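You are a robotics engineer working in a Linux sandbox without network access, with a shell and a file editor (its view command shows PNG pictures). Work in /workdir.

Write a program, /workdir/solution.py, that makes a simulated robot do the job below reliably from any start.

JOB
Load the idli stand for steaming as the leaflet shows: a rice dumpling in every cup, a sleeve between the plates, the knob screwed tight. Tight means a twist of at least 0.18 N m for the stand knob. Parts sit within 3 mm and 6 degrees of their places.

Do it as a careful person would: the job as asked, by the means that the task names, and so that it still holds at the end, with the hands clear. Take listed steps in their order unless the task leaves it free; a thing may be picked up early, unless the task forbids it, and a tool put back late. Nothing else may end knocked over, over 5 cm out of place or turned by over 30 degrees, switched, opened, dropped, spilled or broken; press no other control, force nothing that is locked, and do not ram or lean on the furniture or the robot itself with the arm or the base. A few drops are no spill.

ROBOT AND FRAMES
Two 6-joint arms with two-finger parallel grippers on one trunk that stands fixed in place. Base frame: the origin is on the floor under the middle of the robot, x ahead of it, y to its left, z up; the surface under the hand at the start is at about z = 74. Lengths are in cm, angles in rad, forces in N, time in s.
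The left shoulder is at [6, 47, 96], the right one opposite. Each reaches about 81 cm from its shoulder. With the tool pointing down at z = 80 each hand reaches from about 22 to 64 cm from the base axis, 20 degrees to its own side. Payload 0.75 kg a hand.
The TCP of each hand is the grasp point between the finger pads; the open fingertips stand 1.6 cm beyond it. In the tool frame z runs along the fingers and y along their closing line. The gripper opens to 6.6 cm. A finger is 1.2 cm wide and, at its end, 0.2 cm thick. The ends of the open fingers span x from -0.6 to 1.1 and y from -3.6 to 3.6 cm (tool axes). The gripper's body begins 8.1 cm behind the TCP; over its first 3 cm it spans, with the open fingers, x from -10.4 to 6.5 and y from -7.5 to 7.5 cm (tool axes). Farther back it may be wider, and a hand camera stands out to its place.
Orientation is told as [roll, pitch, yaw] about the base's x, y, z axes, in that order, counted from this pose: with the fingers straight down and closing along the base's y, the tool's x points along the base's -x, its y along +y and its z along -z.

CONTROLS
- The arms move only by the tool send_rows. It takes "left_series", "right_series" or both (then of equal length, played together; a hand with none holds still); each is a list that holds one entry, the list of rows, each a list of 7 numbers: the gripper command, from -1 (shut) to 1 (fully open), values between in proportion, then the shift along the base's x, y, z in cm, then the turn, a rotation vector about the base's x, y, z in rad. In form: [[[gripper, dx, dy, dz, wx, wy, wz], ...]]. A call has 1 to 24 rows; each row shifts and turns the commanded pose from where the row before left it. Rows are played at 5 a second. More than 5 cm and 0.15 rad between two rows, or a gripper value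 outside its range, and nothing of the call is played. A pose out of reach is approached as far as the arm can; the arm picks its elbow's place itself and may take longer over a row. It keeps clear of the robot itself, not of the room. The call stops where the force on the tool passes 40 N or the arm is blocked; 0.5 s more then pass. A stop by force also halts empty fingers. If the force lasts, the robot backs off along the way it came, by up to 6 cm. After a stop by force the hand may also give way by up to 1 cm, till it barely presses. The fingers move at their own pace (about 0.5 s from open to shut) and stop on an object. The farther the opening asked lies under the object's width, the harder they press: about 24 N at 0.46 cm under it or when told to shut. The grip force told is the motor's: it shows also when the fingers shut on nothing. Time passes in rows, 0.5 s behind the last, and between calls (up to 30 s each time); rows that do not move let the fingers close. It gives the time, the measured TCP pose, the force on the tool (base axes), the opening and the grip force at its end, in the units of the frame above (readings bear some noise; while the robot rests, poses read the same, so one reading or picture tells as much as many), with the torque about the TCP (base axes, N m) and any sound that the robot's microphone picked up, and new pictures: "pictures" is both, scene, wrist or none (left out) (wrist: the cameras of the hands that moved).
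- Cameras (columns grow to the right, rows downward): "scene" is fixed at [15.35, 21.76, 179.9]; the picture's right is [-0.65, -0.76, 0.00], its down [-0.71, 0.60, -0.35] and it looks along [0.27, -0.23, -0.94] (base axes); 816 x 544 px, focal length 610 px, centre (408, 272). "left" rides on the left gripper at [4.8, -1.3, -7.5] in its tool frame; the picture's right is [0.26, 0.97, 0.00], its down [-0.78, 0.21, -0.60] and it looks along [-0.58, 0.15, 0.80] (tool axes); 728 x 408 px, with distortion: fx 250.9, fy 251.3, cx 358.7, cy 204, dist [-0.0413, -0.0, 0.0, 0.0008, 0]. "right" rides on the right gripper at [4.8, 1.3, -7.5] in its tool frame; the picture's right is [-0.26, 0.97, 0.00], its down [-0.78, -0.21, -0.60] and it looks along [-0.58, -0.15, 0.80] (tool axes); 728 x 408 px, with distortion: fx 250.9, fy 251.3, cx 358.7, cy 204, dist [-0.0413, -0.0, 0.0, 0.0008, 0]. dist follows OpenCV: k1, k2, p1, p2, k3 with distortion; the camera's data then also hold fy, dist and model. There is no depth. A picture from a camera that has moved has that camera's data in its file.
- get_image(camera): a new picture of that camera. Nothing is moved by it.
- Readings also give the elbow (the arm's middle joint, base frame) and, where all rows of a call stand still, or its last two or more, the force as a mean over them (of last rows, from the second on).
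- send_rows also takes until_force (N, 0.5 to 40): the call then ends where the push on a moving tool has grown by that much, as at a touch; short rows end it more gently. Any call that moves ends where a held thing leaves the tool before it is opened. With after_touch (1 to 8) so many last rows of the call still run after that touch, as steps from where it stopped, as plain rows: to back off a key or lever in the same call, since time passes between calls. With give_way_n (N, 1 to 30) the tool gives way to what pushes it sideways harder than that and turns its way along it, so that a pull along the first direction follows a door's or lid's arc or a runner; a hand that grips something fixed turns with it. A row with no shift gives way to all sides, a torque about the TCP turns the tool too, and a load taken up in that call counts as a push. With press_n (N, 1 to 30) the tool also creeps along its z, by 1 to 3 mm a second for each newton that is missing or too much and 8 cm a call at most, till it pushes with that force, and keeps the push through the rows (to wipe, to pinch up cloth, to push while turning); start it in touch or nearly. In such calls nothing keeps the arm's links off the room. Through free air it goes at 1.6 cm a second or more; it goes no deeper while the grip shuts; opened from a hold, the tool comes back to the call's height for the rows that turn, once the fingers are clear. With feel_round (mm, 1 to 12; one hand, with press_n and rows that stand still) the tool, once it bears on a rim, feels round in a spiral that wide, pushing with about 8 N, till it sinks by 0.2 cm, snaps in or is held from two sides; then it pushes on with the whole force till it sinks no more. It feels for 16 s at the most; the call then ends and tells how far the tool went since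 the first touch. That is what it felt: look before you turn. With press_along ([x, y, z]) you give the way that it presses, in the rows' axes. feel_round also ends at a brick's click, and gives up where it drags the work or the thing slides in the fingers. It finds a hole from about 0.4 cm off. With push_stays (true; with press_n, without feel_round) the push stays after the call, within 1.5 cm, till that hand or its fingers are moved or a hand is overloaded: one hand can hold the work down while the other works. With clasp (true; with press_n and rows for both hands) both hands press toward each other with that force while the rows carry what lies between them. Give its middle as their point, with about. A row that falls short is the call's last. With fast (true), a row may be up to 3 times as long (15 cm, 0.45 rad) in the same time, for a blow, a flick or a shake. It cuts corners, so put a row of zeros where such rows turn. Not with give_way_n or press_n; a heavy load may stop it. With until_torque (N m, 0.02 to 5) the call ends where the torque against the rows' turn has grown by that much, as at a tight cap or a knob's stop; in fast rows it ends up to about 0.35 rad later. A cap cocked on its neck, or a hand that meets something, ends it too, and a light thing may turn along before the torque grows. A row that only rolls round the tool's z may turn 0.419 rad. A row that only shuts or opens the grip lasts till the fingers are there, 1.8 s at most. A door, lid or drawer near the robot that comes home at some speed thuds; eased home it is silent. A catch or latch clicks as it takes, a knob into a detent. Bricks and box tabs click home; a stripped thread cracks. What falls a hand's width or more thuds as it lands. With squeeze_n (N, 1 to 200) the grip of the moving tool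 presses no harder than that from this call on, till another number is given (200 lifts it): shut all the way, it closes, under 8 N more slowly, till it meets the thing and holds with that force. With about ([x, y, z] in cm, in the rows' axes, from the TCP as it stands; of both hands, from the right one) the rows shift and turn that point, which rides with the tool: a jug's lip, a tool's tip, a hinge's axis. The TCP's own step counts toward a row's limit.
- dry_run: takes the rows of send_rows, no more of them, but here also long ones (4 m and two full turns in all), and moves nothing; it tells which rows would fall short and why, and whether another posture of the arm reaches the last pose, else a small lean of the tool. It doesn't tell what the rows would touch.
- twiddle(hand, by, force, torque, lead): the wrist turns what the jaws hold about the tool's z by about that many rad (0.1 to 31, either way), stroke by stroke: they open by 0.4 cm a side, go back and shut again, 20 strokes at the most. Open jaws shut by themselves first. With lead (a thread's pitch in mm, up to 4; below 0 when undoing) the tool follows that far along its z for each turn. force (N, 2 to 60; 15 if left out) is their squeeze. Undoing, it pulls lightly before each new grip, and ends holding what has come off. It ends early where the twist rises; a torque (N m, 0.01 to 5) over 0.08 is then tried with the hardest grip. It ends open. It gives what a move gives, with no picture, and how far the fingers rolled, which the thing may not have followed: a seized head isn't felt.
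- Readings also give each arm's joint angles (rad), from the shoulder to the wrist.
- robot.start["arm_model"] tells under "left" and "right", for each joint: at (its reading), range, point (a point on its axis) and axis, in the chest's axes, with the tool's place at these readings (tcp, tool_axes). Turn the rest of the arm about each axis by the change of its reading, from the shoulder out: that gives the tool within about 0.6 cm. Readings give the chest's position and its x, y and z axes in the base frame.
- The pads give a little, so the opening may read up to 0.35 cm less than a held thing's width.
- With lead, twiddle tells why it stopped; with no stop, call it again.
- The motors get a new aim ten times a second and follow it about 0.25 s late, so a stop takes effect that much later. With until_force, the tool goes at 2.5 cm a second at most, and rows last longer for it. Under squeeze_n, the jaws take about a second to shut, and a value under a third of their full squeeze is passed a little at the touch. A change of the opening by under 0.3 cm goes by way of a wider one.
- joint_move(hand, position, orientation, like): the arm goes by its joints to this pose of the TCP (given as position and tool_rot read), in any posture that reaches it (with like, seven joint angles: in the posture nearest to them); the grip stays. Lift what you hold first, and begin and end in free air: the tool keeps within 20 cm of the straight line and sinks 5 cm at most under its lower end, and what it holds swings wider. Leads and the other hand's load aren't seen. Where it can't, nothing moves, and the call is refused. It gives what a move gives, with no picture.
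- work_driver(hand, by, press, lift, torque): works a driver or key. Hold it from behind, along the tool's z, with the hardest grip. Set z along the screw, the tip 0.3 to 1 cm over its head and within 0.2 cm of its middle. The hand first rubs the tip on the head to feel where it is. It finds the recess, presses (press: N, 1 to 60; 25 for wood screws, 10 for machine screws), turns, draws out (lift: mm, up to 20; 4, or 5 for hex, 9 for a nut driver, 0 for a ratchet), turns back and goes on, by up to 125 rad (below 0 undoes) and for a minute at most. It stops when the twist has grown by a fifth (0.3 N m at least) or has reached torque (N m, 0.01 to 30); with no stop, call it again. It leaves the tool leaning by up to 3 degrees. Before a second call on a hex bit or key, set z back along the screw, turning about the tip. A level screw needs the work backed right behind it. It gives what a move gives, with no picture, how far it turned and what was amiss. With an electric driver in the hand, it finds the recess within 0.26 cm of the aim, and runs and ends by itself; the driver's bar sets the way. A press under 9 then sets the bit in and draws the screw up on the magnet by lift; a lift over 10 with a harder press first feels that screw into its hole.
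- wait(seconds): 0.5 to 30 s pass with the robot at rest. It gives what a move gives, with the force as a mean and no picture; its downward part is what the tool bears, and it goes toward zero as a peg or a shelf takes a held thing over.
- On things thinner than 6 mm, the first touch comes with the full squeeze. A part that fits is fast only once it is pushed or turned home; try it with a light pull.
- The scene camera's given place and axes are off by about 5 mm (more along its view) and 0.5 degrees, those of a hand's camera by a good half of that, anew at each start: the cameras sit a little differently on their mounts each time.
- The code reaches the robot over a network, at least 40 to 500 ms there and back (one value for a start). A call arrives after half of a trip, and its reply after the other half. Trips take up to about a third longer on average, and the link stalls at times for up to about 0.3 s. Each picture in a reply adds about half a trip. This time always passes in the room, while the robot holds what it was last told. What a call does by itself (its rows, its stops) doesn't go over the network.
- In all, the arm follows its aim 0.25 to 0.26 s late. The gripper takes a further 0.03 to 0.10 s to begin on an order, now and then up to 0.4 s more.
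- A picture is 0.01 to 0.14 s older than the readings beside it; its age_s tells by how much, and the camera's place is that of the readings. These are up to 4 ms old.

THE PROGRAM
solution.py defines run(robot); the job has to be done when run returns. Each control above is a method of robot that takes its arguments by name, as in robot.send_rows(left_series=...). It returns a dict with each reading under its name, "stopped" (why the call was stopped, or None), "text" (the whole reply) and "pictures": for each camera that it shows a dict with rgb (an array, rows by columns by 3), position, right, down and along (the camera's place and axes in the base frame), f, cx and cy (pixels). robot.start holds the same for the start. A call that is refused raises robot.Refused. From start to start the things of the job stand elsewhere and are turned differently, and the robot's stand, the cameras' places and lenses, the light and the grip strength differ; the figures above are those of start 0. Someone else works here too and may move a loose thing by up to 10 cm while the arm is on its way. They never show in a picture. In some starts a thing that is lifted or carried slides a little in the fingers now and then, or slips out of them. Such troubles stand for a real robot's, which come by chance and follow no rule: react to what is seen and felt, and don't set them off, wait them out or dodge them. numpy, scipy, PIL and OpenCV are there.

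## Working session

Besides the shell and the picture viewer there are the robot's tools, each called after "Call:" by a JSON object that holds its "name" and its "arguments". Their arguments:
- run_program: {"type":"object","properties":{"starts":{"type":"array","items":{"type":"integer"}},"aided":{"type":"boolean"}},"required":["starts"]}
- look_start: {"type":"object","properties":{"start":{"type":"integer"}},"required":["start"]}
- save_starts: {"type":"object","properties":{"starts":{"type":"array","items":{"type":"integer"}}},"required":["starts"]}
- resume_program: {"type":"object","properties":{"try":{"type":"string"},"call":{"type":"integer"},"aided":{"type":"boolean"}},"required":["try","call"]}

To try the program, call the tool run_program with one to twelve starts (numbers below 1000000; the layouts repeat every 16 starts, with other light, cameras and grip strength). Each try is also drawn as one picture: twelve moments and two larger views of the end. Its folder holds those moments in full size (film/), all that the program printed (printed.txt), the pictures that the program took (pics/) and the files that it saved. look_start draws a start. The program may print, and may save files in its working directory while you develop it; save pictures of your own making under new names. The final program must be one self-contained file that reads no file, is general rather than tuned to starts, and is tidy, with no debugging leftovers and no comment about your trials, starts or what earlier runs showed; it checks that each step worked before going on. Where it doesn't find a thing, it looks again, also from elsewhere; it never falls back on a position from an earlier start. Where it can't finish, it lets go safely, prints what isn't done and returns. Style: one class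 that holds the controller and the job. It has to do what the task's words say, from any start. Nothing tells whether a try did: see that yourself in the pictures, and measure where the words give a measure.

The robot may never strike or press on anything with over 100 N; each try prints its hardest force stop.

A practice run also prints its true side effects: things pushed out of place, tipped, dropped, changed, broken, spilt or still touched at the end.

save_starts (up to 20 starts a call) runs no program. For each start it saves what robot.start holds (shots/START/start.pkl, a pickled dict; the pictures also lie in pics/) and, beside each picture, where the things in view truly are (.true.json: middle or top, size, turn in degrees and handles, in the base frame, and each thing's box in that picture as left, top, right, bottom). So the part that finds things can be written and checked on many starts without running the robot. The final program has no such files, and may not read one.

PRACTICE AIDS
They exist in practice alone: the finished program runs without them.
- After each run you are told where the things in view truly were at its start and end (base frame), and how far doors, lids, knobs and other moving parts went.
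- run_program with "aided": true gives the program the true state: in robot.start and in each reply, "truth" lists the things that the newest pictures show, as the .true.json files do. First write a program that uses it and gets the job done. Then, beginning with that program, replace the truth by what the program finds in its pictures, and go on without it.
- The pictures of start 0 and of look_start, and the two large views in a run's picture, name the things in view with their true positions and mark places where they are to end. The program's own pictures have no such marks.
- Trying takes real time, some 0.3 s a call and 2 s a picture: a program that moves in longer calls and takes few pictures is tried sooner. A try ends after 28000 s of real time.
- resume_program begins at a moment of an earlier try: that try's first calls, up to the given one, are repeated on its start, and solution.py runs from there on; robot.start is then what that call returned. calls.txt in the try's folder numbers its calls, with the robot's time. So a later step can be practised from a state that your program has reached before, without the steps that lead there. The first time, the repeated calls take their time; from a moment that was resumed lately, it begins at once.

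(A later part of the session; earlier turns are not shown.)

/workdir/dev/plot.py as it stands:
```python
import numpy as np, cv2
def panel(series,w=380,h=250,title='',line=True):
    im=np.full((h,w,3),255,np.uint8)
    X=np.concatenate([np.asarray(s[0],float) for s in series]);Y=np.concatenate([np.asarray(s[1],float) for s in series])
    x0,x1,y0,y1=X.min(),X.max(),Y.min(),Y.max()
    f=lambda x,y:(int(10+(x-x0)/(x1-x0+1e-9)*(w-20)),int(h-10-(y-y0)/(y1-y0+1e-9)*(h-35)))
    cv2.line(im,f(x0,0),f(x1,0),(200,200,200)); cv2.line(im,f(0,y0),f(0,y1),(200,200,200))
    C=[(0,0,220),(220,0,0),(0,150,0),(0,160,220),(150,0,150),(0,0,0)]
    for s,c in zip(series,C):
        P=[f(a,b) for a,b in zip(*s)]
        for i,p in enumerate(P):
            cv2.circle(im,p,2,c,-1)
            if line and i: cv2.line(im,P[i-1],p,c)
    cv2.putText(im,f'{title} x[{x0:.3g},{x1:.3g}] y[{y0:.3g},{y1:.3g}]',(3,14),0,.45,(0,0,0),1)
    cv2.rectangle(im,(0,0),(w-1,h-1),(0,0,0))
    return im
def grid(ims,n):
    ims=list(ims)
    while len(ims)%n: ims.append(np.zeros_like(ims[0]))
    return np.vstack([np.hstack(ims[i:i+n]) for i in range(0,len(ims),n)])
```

```bash
cd /workdir && cat mk.sh dev/dbg.py dev/e6.py dev/mock.py dev/ed.py dev/show.py; ls dev runs | head -150
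```

```text
#!/bin/bash
# usage: mk.sh experiment.py [state.pkl]
cd /workdir
cat src/[a-y]_*.py dev/dbg.py > solution.py
if [ -n "$2" ]; then python3 -c "import base64,sys;print('BLOB=base64.b64decode(%r)'%base64.b64encode(open('$2','rb').read()))" >> solution.py; fi
cat $1 >> solution.py
python3 -c "import solution"


import pickle, traceback, time, os, zlib, base64
np.set_printoptions(precision=2,suppress=True,linewidth=200)
import builtins
def print(*a,**k):
    with open('log.txt','a') as f: builtins.print(*a,file=f,**k)
    if a and str(a[0]).startswith(('Trouble','END','Not done','Done')): builtins.print('#%d'%SPY[0].n,*a,**k)
class Spy:
    def __init__(s,robot,n=0): s.r=robot; s.start=robot.start; s.Refused=robot.Refused; s.truth=robot.start.get('truth'); s.n=n; s.t=0; s.last=robot.start; s.tt={}
    def __getattr__(s,name):
        def f(**k):
            if s.t>CAP[0]: raise TimeoutError('cap')
            o=getattr(s.r,name)(**k); s.n+=1; s.t=o.get('time',s.t)
            if 'left_position' in o: s.last=o
            if 'truth' in o: s.truth=o['truth']
            extra=[l for l in o['text'].split('\n') if not l.startswith(('time','left_','right_','chest','taken','left joints allow','right joints allow','truth','stops so far'))]
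            if o.get('stopped') or extra: print('  #%d %s'%(s.n,name),o.get('stopped'),extra)
            for t in s.truth or []:
                c=t['centre']
                if t['name'] in('idli plate','idli stand') and apart(c,SITE)<2.5 and c[2]<87.6:
                    key=(t['name'],round(c[2])); old=s.tt.get(key)
                    if old and (abs(wrap(t['yaw']-old[2],360))>=2 or apart(c,old)>=0.2): print('   SHIFT #%d'%s.n,key,old,'->',(*c[:2],t['yaw']),[f.name for f in traceback.extract_stack() if f.name not in('f','send','call','play','follow','move','run')][-3:]); old=None
                    if not old: s.tt[key]=(*c[:2],t['yaw'])
            if o.get('stopped') and 'left the tool' in o['stopped']: print('   SLIP',s.t,o['left_position'],o['right_position'])
            if TRACE[0] and name!='get_image':
                a,w=TRACE[0]; print('      #%d t=%.1f'%(s.n,s.t),o[a+'_position'],'w',o[a+'_grip_width'],o[a+'_finger_force'],'F',o[a+'_ft_force'],[(*t['centre'],t['yaw'],t['tilt']) for t in s.truth or [] if any(x in t['name'] for x in w) and apart(t['centre'],o[a+'_position'])<7])
            return o
        return f
CAP=[1350]; TRACE=[None]; SPY=[None]; VIEWS={}; FITS=[]; VERBOSE=[True]
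def tr(job,name,near=None): return [(*t['centre'],t['yaw'],t['tilt']) for t in job.robot.truth or [] if name in t['name'] and (near is None or apart(t['centre'],near)<9)]
_mv=make_view
def make_view(picture,position,axes):
    v=_mv(picture,position,axes); v.n=SPY[0].n if SPY[0] else 0
    VIEWS[v.n]=(dict({k:picture[k] for k in picture if k!='rgb'},png=cv2.imencode('.png',picture['rgb'])[1]),position,axes); return v
def _log(view,name,guess,f,extra=()):
    FITS.append((view.n,name,guess,f and (f.place,f.axes,f.quality,f.seen),np.packbits(view.hidden),extra))
    if VERBOSE[0]: print('    #%d %s'%(view.n,name),guess,f and ('d',(f.place-guess).round(2).tolist(),'q %.2f seen %.2f'%(f.quality,f.seen),np.degrees(rotvec(f.axes)).round(1).tolist()))
_loc=locate
def locate(view,part,guess,*a,**k):
    f=_loc(view,part,guess,*a,**k); _log(view,part.name,guess.copy(),f,(a,k)); return f
_rod=locate_rod
def locate_rod(view,foot,low):
    f=_rod(view,foot,low)
    if f: f.axes,f.seen=EYE,0
    _log(view,'rod',foot+ROD_TOP*UP,f,low); return f
def _wrap(name,show):
    g=getattr(IdliLoader,name)
    def f(self,*a,**k):
        r=g(self,*a,**k)
        if VERBOSE[0]: show(self,r,*a,**k)
        return r
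    setattr(IdliLoader,name,f)
def _mvshow(s,r,arm,p,R,**k):
    if k.get('speed',8)<=5 and VERBOSE[0]>1: print('    #%d move'%s.robot.n,arm.name[0],p,'err',arm.p-p,np.degrees(rotvec(arm.R@R.T)).round(1),'F',s.robot.last[arm.name+'_ft_force'],'w',arm.width)
_wrap('move',_mvshow)
def _off(s,arm):
    st=tr(s,'idli stand'); return [vec(*t[:2])-st[0][:2] for t in tr(s,arm.held.part.name,SITE) if t[2]>90 and st and t[2]<97 and (arm.held.part is not PLATE or t[2]>91)]
_pd=IdliLoader.push_down
def push_down(s,arm,R,top,depths):
    c=s.carry; log=[]
    def carry(arm,place,R,**k):
        c(arm,place,R,**k); log.append('%.1f:%s%s'%(place[2]-top[2],(in_hand(arm).place-place).round(2),_off(s,arm) if len(log)<2 else ''))
    s.carry=carry
    try: r=_pd(s,arm,R,top,depths)
    finally: del s.carry; print('   PUSH #%d'%s.robot.n,arm.held and arm.held.part.name,*log)
    print('   PUSHED',r); return r
IdliLoader.push_down=push_down
_wrap('roll',lambda s,r,arm,a,**k:print('   roll #%d %.2f'%(s.robot.n,arm.q[5]),arm.p,'M',s.robot.last['right_torque'][2],'F',s.robot.last['right_ft_force'],r,tr(s,'knob'),tr(s,'idli stand')))
_wrap('start_thread',lambda s,r,*a:print('   thread',r))
_wrap('take',lambda s,r,arm,t,R:print('   took t=%.1f'%s.robot.t,t.part.name,t.place,'yaw %.0f tilt %.0f'%(np.degrees(bearing(R[:,2])),np.degrees(math.acos(-R[2,2]))),'w',arm.width,tr(s,t.part.name,t.place)))
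PARTS={p.name:p for p in (STAND,PLATE,DUMPLING,SLEEVE,KNOB)}
def _enc(t): return t and dict(vars(t),part=t.part.name)
def _dec(t): return t and Record(**dict(t,part=PARTS[t['part']]))
def state(x):
    return pickle.dumps(dict(n=x.robot.n,arms=[dict(vars(a),held=_enc(a.held)) for a in x.arms],scene_error=x.scene_error,tight=x.tight,**{k:[_enc(t) for t in getattr(x,k)] for k in ('loose','stack','misses')}))
def restore(robot,blob):
    d=pickle.loads(blob); x=object.__new__(IdliLoader); x.robot=SPY[0]=Spy(robot,d['n']); x.scene_error=d['scene_error']; x.tight=d.get('tight',False)
    x.arms=x.left,x.right=tuple(Record(**dict(a,held=_dec(a['held']))) for a in d['arms'])
    for k in ('loose','stack','misses'): setattr(x,k,[_dec(t) for t in d[k]])
    return x
def mark(x,label):
    print('== #%d t=%.0f %s'%(x.robot.n,x.robot.t,label)); open('state_%d.pkl'%x.robot.n,'wb').write(state(x))
def dump(): pickle.dump((VIEWS,FITS),open('fits.pkl','wb'))

def tall(x): return [(t['name'].split()[-1][:5],*t['centre'],t['yaw'],t['tilt']) for t in x.robot.truth or [] if apart(t['centre'],SITE)<9]
def _step(name):
    g=getattr(IdliLoader,name)
    def f(self):
        mark(self,name)
        try: g(self)
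        finally: print('T',tall(self))
    f.__name__=name; setattr(IdliLoader,name,f)
for _n in 'bring_stand add_plate add_dumpling turn_plate add_sleeve add_knob tighten recover'.split():
    if hasattr(IdliLoader,_n): _step(_n)
def run(robot):
    r=SPY[0]=Spy(robot); x=IdliLoader(r); L,R=x.arms; VERBOSE[0]=1
    try:
        for a in x.arms: x.jump(a,joints_for(a,*x.rest_pose(a)))
        x.calibrate()
        x.take_stock()
        x.work()
        mark(x,'end')
    except Exception as e: print('END',[f.name for f in traceback.extract_tb(e.__traceback__)],repr(e))
    dump()
# planning check with an ideal arm and ideal eyes
import sys; sys.path.insert(0,'/workdir/dev')
import u2; from u2 import *
import traceback
def world(s):
    st=pickle.load(open(f'/workdir/shots/{s}/start.pkl','rb')); T={}
    for c in ('scene','left','right'):
        for t in json.load(open(f'/workdir/shots/{s}/pics/000_{c}.true.json'))['things']: T[tuple(t['centre'])]=t
    W=[]
    for t in T.values():
        for p in (STAND,PLATE,DUMPLING,SLEEVE,KNOB):
            if p.name in t['name'].split()[-1]: W.append(make_thing(p,(*t['centre'][:2],t['foot_top_z'][0]),rz(deg(t['yaw']-45))))
    sl=[t.place for t in W if t.part is SLEEVE]; ds=[t.place for t in W if t.part is DUMPLING]
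    y0=max(d[1] for d in ds)
    for x in (56.8,50.3,43.7):
        for k in range(4):
            p=vec(x,y0-1-6.4*k,BOARD)
            if sum(t.part is DUMPLING for t in W)<12 and all(apart(p,t.place)>4.8 for t in W): W.append(make_thing(DUMPLING,p))
    if not any(t.part is KNOB for t in W): W.append(make_thing(KNOB,(65,min(p[1] for p in sl)-6.5,BOARD)))
    return st,W
def test(s,verbose=False):
    st,W=world(s); u2.measure_mount=lambda v:(np.zeros(3),.1)
    x=IdliLoader(Record(start=st,Refused=KeyError)); info=Record(gap=9,len=0,where='')
    def play(arm,path,speed,**k):
        info.len+=len(timed(arm,path,speed))/5+.7
        if speed>10:
            g=x.gaps(arm,path).min()
            if g<info.gap: info.gap,info.where=g,info.step
        set_joints(arm,path[-1]); arm.command=arm.q; return True
    def grip(arm,o,**k): arm.opening=o; arm.width=o if o else info.part.width-.08
    take=x.take
    def take2(arm,t,R):
        info.part=t.part; e=x.ease(arm,t,R)
        if e<.8 or verbose: print('   ease',info.step,t.part.name,t.place,round(e,2),'yaw %.0f tilt %.0f'%(np.degrees(bearing(R[:,2])),np.degrees(math.acos(-R[2,2]))))
        take(arm,t,R)
    def lower(arm,place,R,first=1): x.move(arm,place-R@arm.held.offset,R)
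    trav=x.travel
    def travel(arm,p,R):
        try: trav(arm,p,R)
        except RuntimeError:
            g=joints_for(arm,p,R); o=x.other(arm); print('   travel',arm.p,arm.q,'->',p,'yaw %.0f tilt %.0f'%(np.degrees(bearing(R[:,2])),np.degrees(math.acos(-R[2,2]))),g,inverse(arm,p,R),g is not None and (x.gaps(arm,[arm.q,g]),gap_to_posts(arm_balls(arm,g),x.posts())),'other',o.p); raise
    x.travel=travel
    x.play,x.grip,x.take,x.lower=play,grip,take2,lower
    x.look=lambda arm:Record(position=camera_pose(arm,arm.q,arm.error)[0]); u2.hide=lambda v,b:v
    info.await_plate=False
    u2.locate=lambda view,part,guess,reach,height=0,lean=0,axes=None,lenient=0:None if part is PLATE and reach==2 and height==.6 and not info.await_plate else (reach==2 and setattr(info,'await_plate',False)) or Record(part=part,place=guess.copy(),axes=axes if axes is not None else info.axes(guess,part),quality=1)
    def axes(g,part):
        n=[t for t in W if t.part is part and apart(t.place,g)<1]
        return n[0].axes if n else info.last
    info.axes=axes; rel=x.release
    def release(arm,*a): info.last=in_hand(arm).axes if arm.held else info.last; rel(arm,*a)
    x.release=release; info.last=EYE
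    u2.locate_rod=lambda v,f,l:Record(place=f+ROD_TOP*UP)
    x.close0=x.close_on
    def close_on(arm,t,R): info.part=t.part; x.close0(arm,t,R)
    x.close_on=close_on
    x.call=lambda *a,**k:dict(text='',stopped=None); x.send=lambda *a,**k:dict(text='',stopped=None)
    for a in x.arms: set_joints(a,joints_for(a,*x.rest_pose(a)))
    x.loose=list(W); t0=time.time(); x.sits=lambda v,part,place,rise:next((make_thing(part,place) for t in x.stack if t.part is part and apart(t.place,place)<.5 and abs(t.place[2]-place[2])<.9),None)
    def roll(arm,angle,rate=.4,**k):
        if verbose: print('   roll',arm.q[5].round(2),angle)
        set_joints(arm,np.r_[arm.q[:5],angle]); arm.command=arm.q; info.rolls+=1
        return 'torque' if k and info.rolls>12 else None
    info.rolls=0; x.roll=roll; x.jump=lambda *a:None
    def st(arm,top,R): x.push_down(arm,R,top,[.65]); roll(arm,STROKE); return True
    x.start_thread=st
    try:
        while x.next_step():
            info.step=x.next_step().__name__+str(len(x.stack))
            if 'add_plate' in info.step: info.await_plate=True
            x.next_step()()
    except Exception as e: print('  FAIL',info.step,[f.name for f in traceback.extract_tb(e.__traceback__)][1:],repr(e))
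    print(s,'gap %.2f'%info.gap,info.where,'time %.0f cpu %.0f'%(info.len,time.time()-t0))
if __name__=='__main__':
    for s in eval(sys.argv[1]): test(s,len(sys.argv)>2)
def sub(f,a,b,new):
    s=open(f).read(); i=s.index(a); j=s.index(b,i) if b else len(s); open(f,'w').write(s[:i]+new+s[j:])
def rep(f,a,b):
    s=open(f).read(); assert a in s,a; open(f,'w').write(s.replace(a,b))
A,B,C,D,J='src/a_base.py','src/b_find.py','src/c_arm.py','src/d_ctl.py','src/e_job.py'
import sys; sys.path.insert(0,'/workdir/dev')
from u2 import *
import u2
PARTS={p.name:p for p in (STAND,PLATE,DUMPLING,SLEEVE,KNOB)}
def load(run):
    V,F=pickle.load(open(f'/workdir/runs/{run}/fits.pkl','rb')); return V,F
def view_of(V,n,hidden=None):
    pic,pos,ax=V[n]; pic=dict(pic,rgb=cv2.imdecode(pic['png'],1)); v=make_view(pic,pos,ax)
    if hidden is not None: v.hidden=np.unpackbits(hidden)[:v.hidden.size].reshape(v.hidden.shape)
    return v
def overlay(V,F,n,k=1,r=None):
    fs=[f for f in F if f[0]==n]; v=view_of(V,n); im=cv2.resize(rgb_of(v),None,fx=k,fy=k,interpolation=cv2.INTER_CUBIC); im=(255*(im/255.)**.8).astype(np.uint8); c=None
    for _,name,guess,f,hid,extra in fs:
        v=view_of(V,n,hid)
        ol=(lambda eye:flanks(ROD_RADIUS,extra-ROD_TOP+.3,-.1,40,eye)) if name=='rod' else PARTS[name].outline
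        if f: draw(v,ol,f[0],f[1],im,k=k)
        else: draw(v,ol,guess,EYE,im,col=(0,255,0),k=k)
        c=(f[0] if f else guess)+(0 if name=='rod' else 1)*UP
    if r and c is not None: im=crop(im,v,c,r,k).copy()
    cv2.putText(im,str(n),(4,18),0,.6,(0,255,255),2); return im
if __name__=='__main__':
    V,F=load(sys.argv[1]); ns=[int(a) for a in sys.argv[2].split(',')]; k=float(sys.argv[3]) if len(sys.argv)>3 else 1; r=int(sys.argv[4]) if len(sys.argv)>4 else None
    ims=[overlay(V,F,n,k,r) for n in ns]; h=max(i.shape[0] for i in ims); w=max(i.shape[1] for i in ims)
    ims=[cv2.copyMakeBorder(i,0,h-i.shape[0],0,w-i.shape[1],0) for i in ims]
    cv2.imwrite('/workdir/dev/a.png',grid(ims,max(1,min(len(ims),1650//w))))
dev:
E.pkl
a.png
an1.py
an10.py
an11.py
an12.py
an13.py
an2.py
an3.py
an4.py
an5.py
an6.py
an7.py
an7b.py
an8.py
an9.py
b.png
base.py
cen.py
core.py
dbg.py
du.py
e1.py
e10.py
e11.py
e2.py
e3.py
e4.py
e5.py
e6.py
e7.py
e8.py
e9.py
ed.py
err.pkl
kin.py
kn.py
kn2.py
kn3.py
leaf.png
lo.py
m0.png
m1.png
m2.png
m3.png
mock.py
p1.py
pl1.py
plot.py
rod1.py
rod2.py
rod3.py
rod4.py
show.py
sl.py
sl1.py
sl2.py
st.py
t1.py
t2.py
t3.py
t4.py
t5.py
t6.py
t7.py
t8.py
u2.py
util.py
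views.pkl
vis.py

runs:
002_start0
003_start0
003_start17
004_start0
005_start1
005_start9
006_start1
006_start4
006_start6
006_start9
007_start1
007_start4
008_start4
009_start1
010_start1
011_start1
011_start6
012_start1
013_start1
013_start6
014_start1
014_start3
015_start1
015_start3
016_start3
017_start1
017_start3
017_start4
017_start6
018_start4
019_start1
020_start1
021_start10
021_start11
021_start12
021_start13
021_start2
021_start3
021_start5
021_start6
021_start7
021_start8
```

View /workdir/start0/pics/000_scene.png

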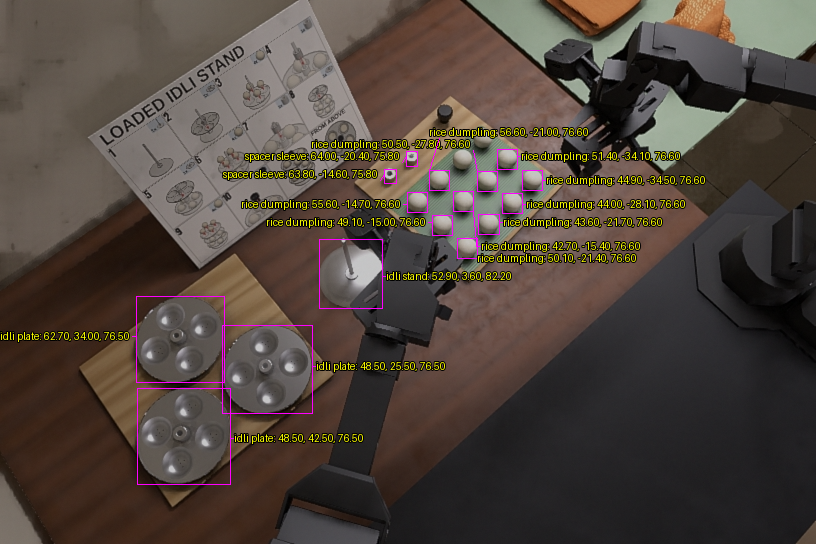

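```bash
cd /workdir && cat dev/u2.py; for s in 5 8 10; do echo START $s; grep -n -E "==|Trouble|thread|SLIP" runs/021_start$s/log.txt | tail -12; done; grep -A40 "tighten" runs/021_start5/log.txt | cut -c1-220 | head -70
```

```text
import sys,os,pickle,json,time,glob
sys.path.insert(0,'/workdir/dev')
exec(compile(''.join(open(_f).read() for _f in sorted(glob.glob('/workdir/src/[a-y]_*.py'))),'src','exec'))
from plot import panel,grid
np.set_printoptions(precision=2,suppress=True,linewidth=200)
def rgb_of(view): return (cv2.cvtColor(view.lab/np.float32([1,1.6,1.6]),cv2.COLOR_Lab2BGR)*255).clip(0,255).astype(np.uint8)
def draw(view,outline,c,A,im=None,col=(0,0,255),k=1):
    if im is None: im=cv2.resize(rgb_of(view),None,fx=k,fy=k,interpolation=cv2.INTER_CUBIC)
    px=trace(view,outline,np.array(c,float),A)[1]; ok=visible(view,px)
    for u,o in zip(px,ok):
        if np.abs(u).max()<2000: cv2.circle(im,tuple(int(round(v)) for v in (u+.5)*k-.5),1 if k>1 else 0,col if o else (255,128,0),-1)
    return im
def crop(im,view,c,r,k=1):
    u=((project(view,np.array(c,float))+.5)*k).astype(int); r=int(r*k)
    return cv2.copyMakeBorder(im,2000,2000,2000,2000,0)[2000+u[1]-r:2000+u[1]+r,2000+u[0]-r:2000+u[0]+r]
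START 5
254:   SHIFT #442 ('idli plate', 77) (31.1, -2.4, 61.0) -> (31.1, -2.2, 59.0) ['add_knob', 'start_thread', 'roll']
255:   SHIFT #442 ('idli plate', 82) (31.0, -2.3, 107.0) -> (31.0, -2.1, 105.0) ['add_knob', 'start_thread', 'roll']
256:   SHIFT #442 ('idli plate', 87) (31.0, -2.4, 63.0) -> (31.0, -2.1, 60.0) ['add_knob', 'start_thread', 'roll']
258:   SHIFT #443 ('idli stand', 82) (31.1, -2.1, -84.0) -> (30.9, -2.5, -84.0) ['work', 'add_knob', 'start_thread']
259:   SHIFT #443 ('idli plate', 78) (31.1, -2.3, 61.0) -> (30.9, -2.6, 59.0) ['work', 'add_knob', 'start_thread']
260:   SHIFT #443 ('idli plate', 83) (31.0, -2.3, 107.0) -> (30.9, -2.5, 105.0) ['work', 'add_knob', 'start_thread']
261:   SHIFT #444 ('idli stand', 82) (30.9, -2.5, -84.0) -> (31.1, -2.5, -83.0) ['work', 'add_knob', 'start_thread']
262:   SHIFT #444 ('idli plate', 78) (30.9, -2.6, 59.0) -> (31.1, -2.6, 60.0) ['work', 'add_knob', 'start_thread']
263:   SHIFT #444 ('idli plate', 82) (31.0, -2.1, 105.0) -> (31.0, -2.5, 106.0) ['work', 'add_knob', 'start_thread']
264:   thread True
268:== #446 t=733 tighten
326:== #499 t=831 end
START 8
182:== #309 t=636 add_plate
201:== #338 t=700 add_dumpling
209:== #357 t=735 add_dumpling
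217:== #370 t=760 add_dumpling
225:== #386 t=790 add_dumpling
239:== #404 t=828 add_knob
250:   SHIFT #438 ('idli stand', 83) (31.5, -1.9, -112.0) -> (31.2, -2.4, -111.0) ['work', 'add_knob', 'start_thread']
251:   SHIFT #439 ('idli stand', 82) (31.6, -2.1, -112.0) -> (31.2, -2.4, -111.0) ['work', 'add_knob', 'start_thread']
252:   SHIFT #439 ('idli plate', 82) (31.6, -2.1, 106.0) -> (31.2, -2.3, 106.0) ['work', 'add_knob', 'start_thread']
253:   thread True
257:== #441 t=899 tighten
317:== #500 t=1030 end
START 10
222:== #411 t=707 add_dumpling
236:== #428 t=734 add_knob
248:   SHIFT #460 ('idli stand', 82) (31.2, -1.9, -98.0) -> (31.0, -2.1, -97.0) ['add_knob', 'start_thread', 'roll']
249:   SHIFT #460 ('idli plate', 82) (31.1, -1.9, 106.0) -> (31.1, -2.1, 107.0) ['add_knob', 'start_thread', 'roll']
250:   SHIFT #460 ('idli plate', 87) (31.1, -2.0, 62.0) -> (31.0, -2.2, 62.0) ['add_knob', 'start_thread', 'roll']
252:   SHIFT #461 ('idli stand', 82) (31.0, -2.1, -97.0) -> (31.0, -2.5, -96.0) ['work', 'add_knob', 'start_thread']
253:   SHIFT #461 ('idli plate', 78) (31.2, -1.8, 61.0) -> (31.0, -2.5, 63.0) ['work', 'add_knob', 'start_thread']
254:   SHIFT #461 ('idli plate', 83) (31.2, -1.8, 61.0) -> (31.0, -2.5, 108.0) ['work', 'add_knob', 'start_thread']
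255:   SHIFT #462 ('idli plate', 82) (31.1, -2.1, 107.0) -> (31.1, -2.5, 108.0) ['work', 'add_knob', 'start_thread']
256:   thread True
260:== #464 t=793 tighten
307:== #517 t=895 end
== #446 t=733 tighten
    #450 plate [31.06 -2.78 85.8 ] ('d', [-0.01, -0.2, -0.08], 'q 0.79 seen 0.50', [0.1, -0.0, 15.6])
    #450 plate [31.06 -2.78 85.8 ] ('d', [-0.01, -0.2, -0.07], 'q 0.78 seen 0.50', [0.1, -0.0, 15.6])
   roll #455 2.68 [31.13 -3.01 92.65] M 0.05 F [0.4, -0.7, -1.1] None [(31.0, -2.6, 91.2, 174.0, 0)] [(31.0, -2.6, 82.2, -83.0, 0)]
   roll #457 -2.69 [31.02 -2.87 92.84] M 0.04 F [-0.2, -0.5, 0.1] None [(31.0, -2.6, 91.2, 174.0, 0)] [(31.0, -2.6, 82.2, -83.0, 0)]
   SHIFT #460 ('idli stand', 82) (31.1, -2.5, -83.0) -> (30.8, -2.5, -85.0) ['work', 'tighten', 'roll']
   SHIFT #460 ('idli plate', 77) (31.0, -2.7, 60.0) -> (30.8, -2.5, 59.0) ['work', 'tighten', 'roll']
   SHIFT #460 ('idli plate', 82) (31.0, -2.5, 106.0) -> (30.8, -2.5, 104.0) ['work', 'tighten', 'roll']
   SHIFT #460 ('idli plate', 87) (31.0, -2.6, 61.0) -> (30.8, -2.5, 60.0) ['work', 'tighten', 'roll']
   roll #460 2.69 [30.96 -2.82 92.58] M 0.05 F [-0.5, 1.2, -1.1] None [(30.9, -2.5, 91.1, -135.0, 0)] [(30.8, -2.5, 82.2, -85.0, 0)]
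   roll #462 -2.69 [31.07 -2.91 92.54] M -0.01 F [-1.9, -2.5, -1.0] None [(30.8, -2.4, 91.1, -135.0, 0)] [(30.8, -2.4, 82.2, -85.0, 0)]
   SHIFT #465 ('idli stand', 82) (30.8, -2.5, -85.0) -> (30.8, -2.5, -87.0) ['work', 'tighten', 'roll']
   SHIFT #465 ('idli plate', 77) (30.8, -2.5, 59.0) -> (30.8, -2.5, 57.0) ['work', 'tighten', 'roll']
   SHIFT #465 ('idli plate', 82) (30.8, -2.5, 104.0) -> (30.7, -2.5, 102.0) ['work', 'tighten', 'roll']
   SHIFT #465 ('idli plate', 87) (30.8, -2.5, 60.0) -> (30.7, -2.5, 58.0) ['work', 'tighten', 'roll']
   roll #465 2.68 [30.89 -2.85 92.36] M 0.02 F [0.5, 0.9, -2.7] None [(30.8, -2.5, 91.0, -83.0, 0)] [(30.8, -2.5, 82.2, -87.0, 0)]
   roll #467 -2.69 [31.01 -2.86 92.45] M 0.03 F [-0.6, -1.2, -0.8] None [(30.8, -2.4, 91.0, -83.0, 0)] [(30.8, -2.4, 82.2, -87.0, 0)]
   SHIFT #470 ('idli stand', 82) (30.8, -2.5, -87.0) -> (30.8, -2.4, -89.0) ['work', 'tighten', 'roll']
   SHIFT #470 ('idli plate', 78) (31.1, -2.6, 60.0) -> (30.8, -2.5, 55.0) ['work', 'tighten', 'roll']
   SHIFT #470 ('idli plate', 82) (30.7, -2.5, 102.0) -> (30.7, -2.4, 100.0) ['work', 'tighten', 'roll']
   SHIFT #470 ('idli plate', 88) (31.0, -2.4, 61.0) -> (30.7, -2.5, 56.0) ['work', 'tighten', 'roll']
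   roll #470 2.69 [30.86 -2.8  92.31] M 0.02 F [-0.4, 0.8, -1.5] None [(30.8, -2.5, 90.9, -31.0, 1)] [(30.8, -2.4, 82.2, -89.0, 1)]
   SHIFT #471 ('idli plate', 77) (30.8, -2.5, 57.0) -> (30.8, -2.4, 55.0) ['tighten', 'regrip', 'grip']
   SHIFT #471 ('idli plate', 87) (30.7, -2.5, 58.0) -> (30.8, -2.4, 56.0) ['tighten', 'regrip', 'grip']
   roll #472 -2.69 [31.   -2.88 92.37] M 0.02 F [-1.0, -1.5, -1.4] None [(30.8, -2.4, 90.9, -31.0, 0)] [(30.8, -2.4, 82.2, -89.0, 0)]
   roll #475 2.69 [30.84 -2.77 92.26] M 0.04 F [-1.3, 1.4, -0.1] None [(30.7, -2.5, 90.8, 20.0, 1)] [(30.7, -2.4, 82.2, -89.0, 1)]
   roll #477 -2.69 [31.06 -2.89 92.27] M 0.04 F [0.3, -0.5, -0.7] None [(30.7, -2.4, 90.8, 20.0, 0)] [(30.7, -2.4, 82.2, -89.0, 0)]
   SHIFT #480 ('idli stand', 82) (30.8, -2.4, -89.0) -> (30.9, -2.5, -94.0) ['work', 'tighten', 'roll']
   SHIFT #480 ('idli plate', 78) (30.8, -2.5, 55.0) -> (30.9, -2.5, 49.0) ['work', 'tighten', 'roll']
   SHIFT #480 ('idli plate', 82) (30.7, -2.4, 100.0) -> (30.9, -2.5, 94.0) ['work', 'tighten', 'roll']
   SHIFT #480 ('idli plate', 88) (30.7, -2.5, 56.0) -> (30.9, -2.6, 50.0) ['work', 'tighten', 'roll']
   roll #480 2.68 [30.97 -2.87 92.05] M 0.02 F [0.2, 0.6, -0.9] None [(30.9, -2.6, 90.7, 71.0, 1)] [(30.9, -2.5, 82.2, -94.0, 1)]
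   SHIFT #481 ('idli plate', 77) (30.8, -2.4, 55.0) -> (30.9, -2.5, 49.0) ['tighten', 'regrip', 'grip']
   SHIFT #481 ('idli plate', 87) (30.8, -2.4, 56.0) -> (30.9, -2.5, 50.0) ['tighten', 'regrip', 'grip']
   roll #482 -2.69 [31.02 -2.86 92.11] M 0.0 F [2.0, 1.6, 0.9] None [(30.9, -2.5, 90.7, 71.0, 0)] [(30.9, -2.5, 82.2, -94.0, 0)]
  #485 send_rows stopped in row 14 (right hand): the torque grew by the amount asked; the commanded pose is now the measured one ['stopped in row 14 (right hand): the torque grew by the amount asked; the commanded pose i
   SHIFT #485 ('idli plate', 77) (30.9, -2.5, 49.0) -> (31.0, -2.7, 49.0) ['work', 'tighten', 'roll']
   roll #485 2.05 [31.06 -2.95 91.97] M -0.34 F [-1.7, -0.7, -0.9] stopped in row 14 (right hand): the torque grew by the amount asked; the commanded pose is now the measured one [(31.0, -2.6, 90.6, 160.0, 0)] [(31.0, -2
   roll #487 0.76 [31.05 -2.98 92.41] M 0.03 F [-2.0, -3.8, -1.0] None [(31.0, -2.6, 90.6, 161.0, 0)] [(31.0, -2.6, 82.2, -95.0, 0)]
   SHIFT #490 ('idli plate', 82) (30.9, -2.5, 94.0) -> (30.8, -2.7, 96.0) ['<module>', 'work', 'tighten']
   SHIFT #490 ('idli plate', 87) (30.9, -2.5, 50.0) -> (30.9, -2.7, 51.0) ['<module>', 'work', 'tighten']
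  #491 send_rows stopped in row 3 (right hand): the torque grew by the amount asked; the commanded pose is now the measured one ['stopped in row 3 (right hand): the torque grew by the amount asked; the commanded pose is 
   SHIFT #491 ('idli stand', 82) (30.9, -2.5, -94.0) -> (31.0, -2.8, -96.0) ['work', 'tighten', 'roll']
   SHIFT #491 ('idli plate', 77) (31.0, -2.7, 49.0) -> (31.0, -2.9, 47.0) ['work', 'tighten', 'roll']
   SHIFT #491 ('idli plate', 82) (30.8, -2.7, 96.0) -> (31.0, -2.8, 93.0) ['work', 'tighten', 'roll']
   SHIFT #491 ('idli plate', 87) (30.9, -2.7, 51.0) -> (31.0, -2.8, 48.0) ['work', 'tighten', 'roll']
   roll #491 0.76 [31.13 -3.26 92.55] M -0.26 F [0.5, 1.3, 0.2] stopped in row 3 (right hand): the torque grew by the amount asked; the commanded pose is now the measured one [(31.0, -2.8, 90.6, 156.0, 0)] [(31.0, -2.8, 
    #497 plate [31.05 -2.97 85.8 ] ('d', [0.08, -0.08, -0.11], 'q 0.63 seen 0.54', [-0.1, 0.1, 13.3])
    #497 plate [31.05 -2.97 85.8 ] ('d', [-0.05, -0.16, -0.06], 'q 0.80 seen 0.49', [0.3, -0.2, 3.1])
    #497 dumpling [30.75  1.36 85.99] ('d', [0.17, -0.16, 0.06], 'q 0.85 seen 1.00', [0.0, -0.0, 0.0])
    #497 dumpling [35.49 -2.89 85.99] None
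    #497 dumpling [26.51 -3.38 85.99] ('d', [0.15, 0.29, 0.06], 'q 0.86 seen 1.00', [-0.0, -0.0, 0.0])
    #497 dumpling [31.25 -7.63 85.99] ('d', [0.01, 0.29, 0.05], 'q 0.79 seen 1.00', [-0.0, -0.0, 0.0])
    #497 knob [31.   -3.14 89.34] ('d', [0.03, -0.0, -0.57], 'q 0.74 seen 1.00', [0.1, -0.0, -0.0])
    #499 plate [31.   -3.14 85.8 ] ('d', [0.09, -0.16, 0.01], 'q 0.80 seen 0.53', [0.0, 0.1, 2.6])
    #499 plate [31.   -3.14 85.8 ] ('d', [0.09, -0.16, 0.01], 'q 0.81 seen 0.53', [0.0, 0.1, 2.6])
    #499 dumpling [35.58 -3.09 86.06] ('d', [0.05, 0.11, -0.0], 'q 0.55 seen 1.00', [-0.0, -0.0, -0.0])
T [('stand', 31.0, -2.8, 82.2, -96.0, 0), ('plate', 31.0, -2.9, 77.4, 47.0, 0), ('dumpl', 30.9, 1.6, 87.6, 33.0, 0), ('dumpl', 35.5, -2.4, 87.6, 78.0, 0), ('dumpl', 26.7, -2.8, 87.7, -143.0, 0), ('dumpl', 31.3, -7.0, 87.
== #499 t=831 end
```

```bash
cd /workdir && cat dev/sl2.py dev/du.py dev/st.py | cut -c1-260; for s in 2 3 5 6 7 8 10 11 12 13; do echo START $s; grep -E "Trouble|SLIP" runs/021_start$s/log.txt | cut -c1-110 | uniq | head -14; done
```

```text
import sys; sys.path.insert(0,'/workdir/dev')
from show import *
res={}
for run in sorted(glob.glob('runs/021_*')):
    V,F=load(run[5:])
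    for n,name,guess,f,hid,extra in F:
        if name!='sleeve' or apart(guess,SITE)>4 or guess[2]>86: continue
        v=view_of(V,n,hid); true=bool(f) and 'start2' not in run
        for bore in (.48,.55,.62):
            ol=lambda eye:join(ring(1.07,0,30),ring(bore,0,20,middle=bearing(eye),span=3.4))
            q=[fit(v,ol,guess+z*UP,EYE,[.08,.08,.08,0,0,0],(2,2)).quality for z in (0,SLEEVE_TOP)]
            res.setdefault((bore,true),[]).append(q[1]-q[0])
for k,v in sorted(res.items()): print(k,len(v),np.sort(v)[[0,1,2,len(v)//2,-3,-2,-1]])
# vision offsets of dumplings in their cups against the truth
import sys,re; sys.path.insert(0,'/workdir/dev')
from show import *
E1=[];E2=[];Y=[]
for run in sorted(glob.glob('runs/021_*')):
    V,F=load(run[5:]); Ts=[]; n=0; 
    for l in open(run+'/log.txt'):
        m=re.search(r'#(\d+)',l)
        if m: n=int(m[1])
        if l.startswith('== ') and 'knob' in l: break
        if l.startswith('T ['): Ts.append((n,eval(l[2:])))
    plate=None
    for n,name,guess,f,hid,extra in F:
        if apart(guess,SITE)>8 or not Ts or n>Ts[-1][0]: continue
        if name=='plate' and f and guess[2]<86.5: plate=(n,f)
        if name!='dumpling' or not f or extra[0][0]!=.5: continue
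        T=next(t for m,t in Ts if m>=n); P=[t for t in T if t[0]=='plate']
        if not P: continue
        P=max(P,key=lambda t:t[3]); v=view_of(V,n,hid); pf=plate[1]
        if plate[0]!=n:
            g=locate(hide(v,hulls_of(make_thing(DUMPLING,f[0]))),PLATE,pf[0],.5,.5,.01,pf[1],lenient=True)
            if not g: continue
            pf=(g.place,g.axes)
        cup=min((pf[0]+pf[1]@c+CUP_FLOOR*UP for c in cup_places()),key=lambda c:apart(c,guess))
        d=fit(v,dumpling_outline,cup,EYE,[.5,.5,.02,0,0,0],start=np.r_[f[0][:2],cup[2]])
        D=[t for t in T if t[0]=='dumpl' and abs(t[3]-P[3]-.3)<.6 and apart(t[1:3],guess)<1.5]
        if not D: continue
        tc=min((vec(*P[1:3])+4.5*heading(deg(P[4]-45+90*k))[:2] for k in range(4)),key=lambda c:apart(c,guess))
        e=(d.place-cup)[:2]-(vec(*D[0][1:3])-tc); b=bearing(cup-v.position)
        (E1 if plate[0]==n else E2).append(np.r_[(rz(-b)[:2,:2]@e),vec(*D[0][1:3])-tc,(d.place-cup)[:2]])
for E in (E1,E2):
    E=np.array(E); print(len(E),'err along/across mean',E[:,:2].mean(0),'sd',E[:,:2].std(0),'true mean',E[:,2:4].mean(0),'sd',E[:,2:4].std(0),'seen sd',E[:,4:].std(0),'max',np.abs(E[:,:2]).max(0))
import sys; sys.path.insert(0,'/workdir/dev')
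import u2; from u2 import *
PARTS={p.name:p for p in (STAND,PLATE,DUMPLING,SLEEVE,KNOB)}
def _dec(t): return t and Record(**dict(t,part=PARTS[t['part']]))
def restore(f):
    d=pickle.load(open('/workdir/runs/'+f,'rb')); x=object.__new__(IdliLoader); x.scene_error=d['scene_error']
    x.arms=x.left,x.right=tuple(Record(**dict(a,held=_dec(a['held']))) for a in d['arms'])
    for k in ('loose','stack','misses'): setattr(x,k,[_dec(t) for t in d[k]])
    return x
START 2
   SLIP 196.3 [21.77, 25.08, 101.34] [49.27, -5.44, 90.93]
Trouble: the right arm was stopped.
   SLIP 309.4 [21.8, 25.06, 101.37] [55.86, -30.35, 80.95]
Trouble: the right arm was stopped.
   SLIP 423.1 [21.8, 25.06, 101.36] [54.03, -15.88, 84.74]
Trouble: the right arm was stopped.
Trouble: the stand is not where it was.
Trouble: the sleeve is not where it was.
Trouble: the stand is not where it was.
START 3
Trouble: the right arm was stopped.
Trouble: the stand is not where it was.
START 5
   SLIP 613.5 [20.87, 25.78, 101.25] [37.74, -13.41, 92.85]
Trouble: the right arm was stopped.
START 6
Trouble: the stand is not where it was.
   SLIP 478.3 [21.67, 25.49, 101.47] [50.41, -24.55, 81.14]
Trouble: the right arm was stopped.
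   SLIP 697.2 [21.7, 25.58, 101.43] [43.89, -17.45, 90.36]
Trouble: the right arm was stopped.
   SLIP 916.6 [21.7, 25.54, 101.44] [30.65, -2.85, 93.03]
Trouble: the knob is not tight yet.
Trouble: the stand is not where it was.
START 7
Trouble: the stand is not where it was.
Trouble: the knob does not go on the rod.
Trouble: the knob slipped out of the fingers.
   SLIP 832.0 [21.33, 25.01, 101.83] [30.86, -21.17, 78.9]
Trouble: the knob is not where it was.
START 8
Trouble: the dumpling is not where it was.
START 10
Trouble: the stand is not where it was.
START 11
   SLIP 466.9 [21.29, 25.02, 101.16] [50.02, -22.96, 81.2]
Trouble: the right arm was stopped.
Trouble: the dumpling is not where it was.
START 12
Trouble: the stand is not where it was.
   SLIP 243.2 [20.98, 24.34, 101.47] [60.08, -17.63, 85.2]
Trouble: the right arm was stopped.
   SLIP 527.6 [20.73, 24.21, 101.4] [50.65, -16.54, 89.8]
Trouble: the right arm was stopped.
   SLIP 613.1 [20.75, 24.19, 101.43] [49.57, -22.45, 87.69]
Trouble: the right arm was stopped.
   SLIP 838.7 [20.55, 24.15, 101.06] [39.91, -18.93, 94.63]
Trouble: the right arm was stopped.
   SLIP 1109.7 [20.54, 24.14, 101.07] [31.91, -3.69, 93.57]
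Trouble: the right arm was stopped.
Trouble: the knob is not tight yet.
START 13
   SLIP 125.1 [47.79, 41.15, 82.36] [21.59, -23.96, 101.27]
Trouble: the left arm was stopped.
Trouble: the dumpling is not where it was.
   SLIP 651.5 [21.63, 25.2, 101.62] [52.46, -9.72, 84.95]
Trouble: the right arm was stopped.
   SLIP 932.5 [21.78, 25.12, 101.85] [39.65, -19.42, 95.33]
Trouble: the right arm was stopped.
Trouble: the stand is not where it was.
```

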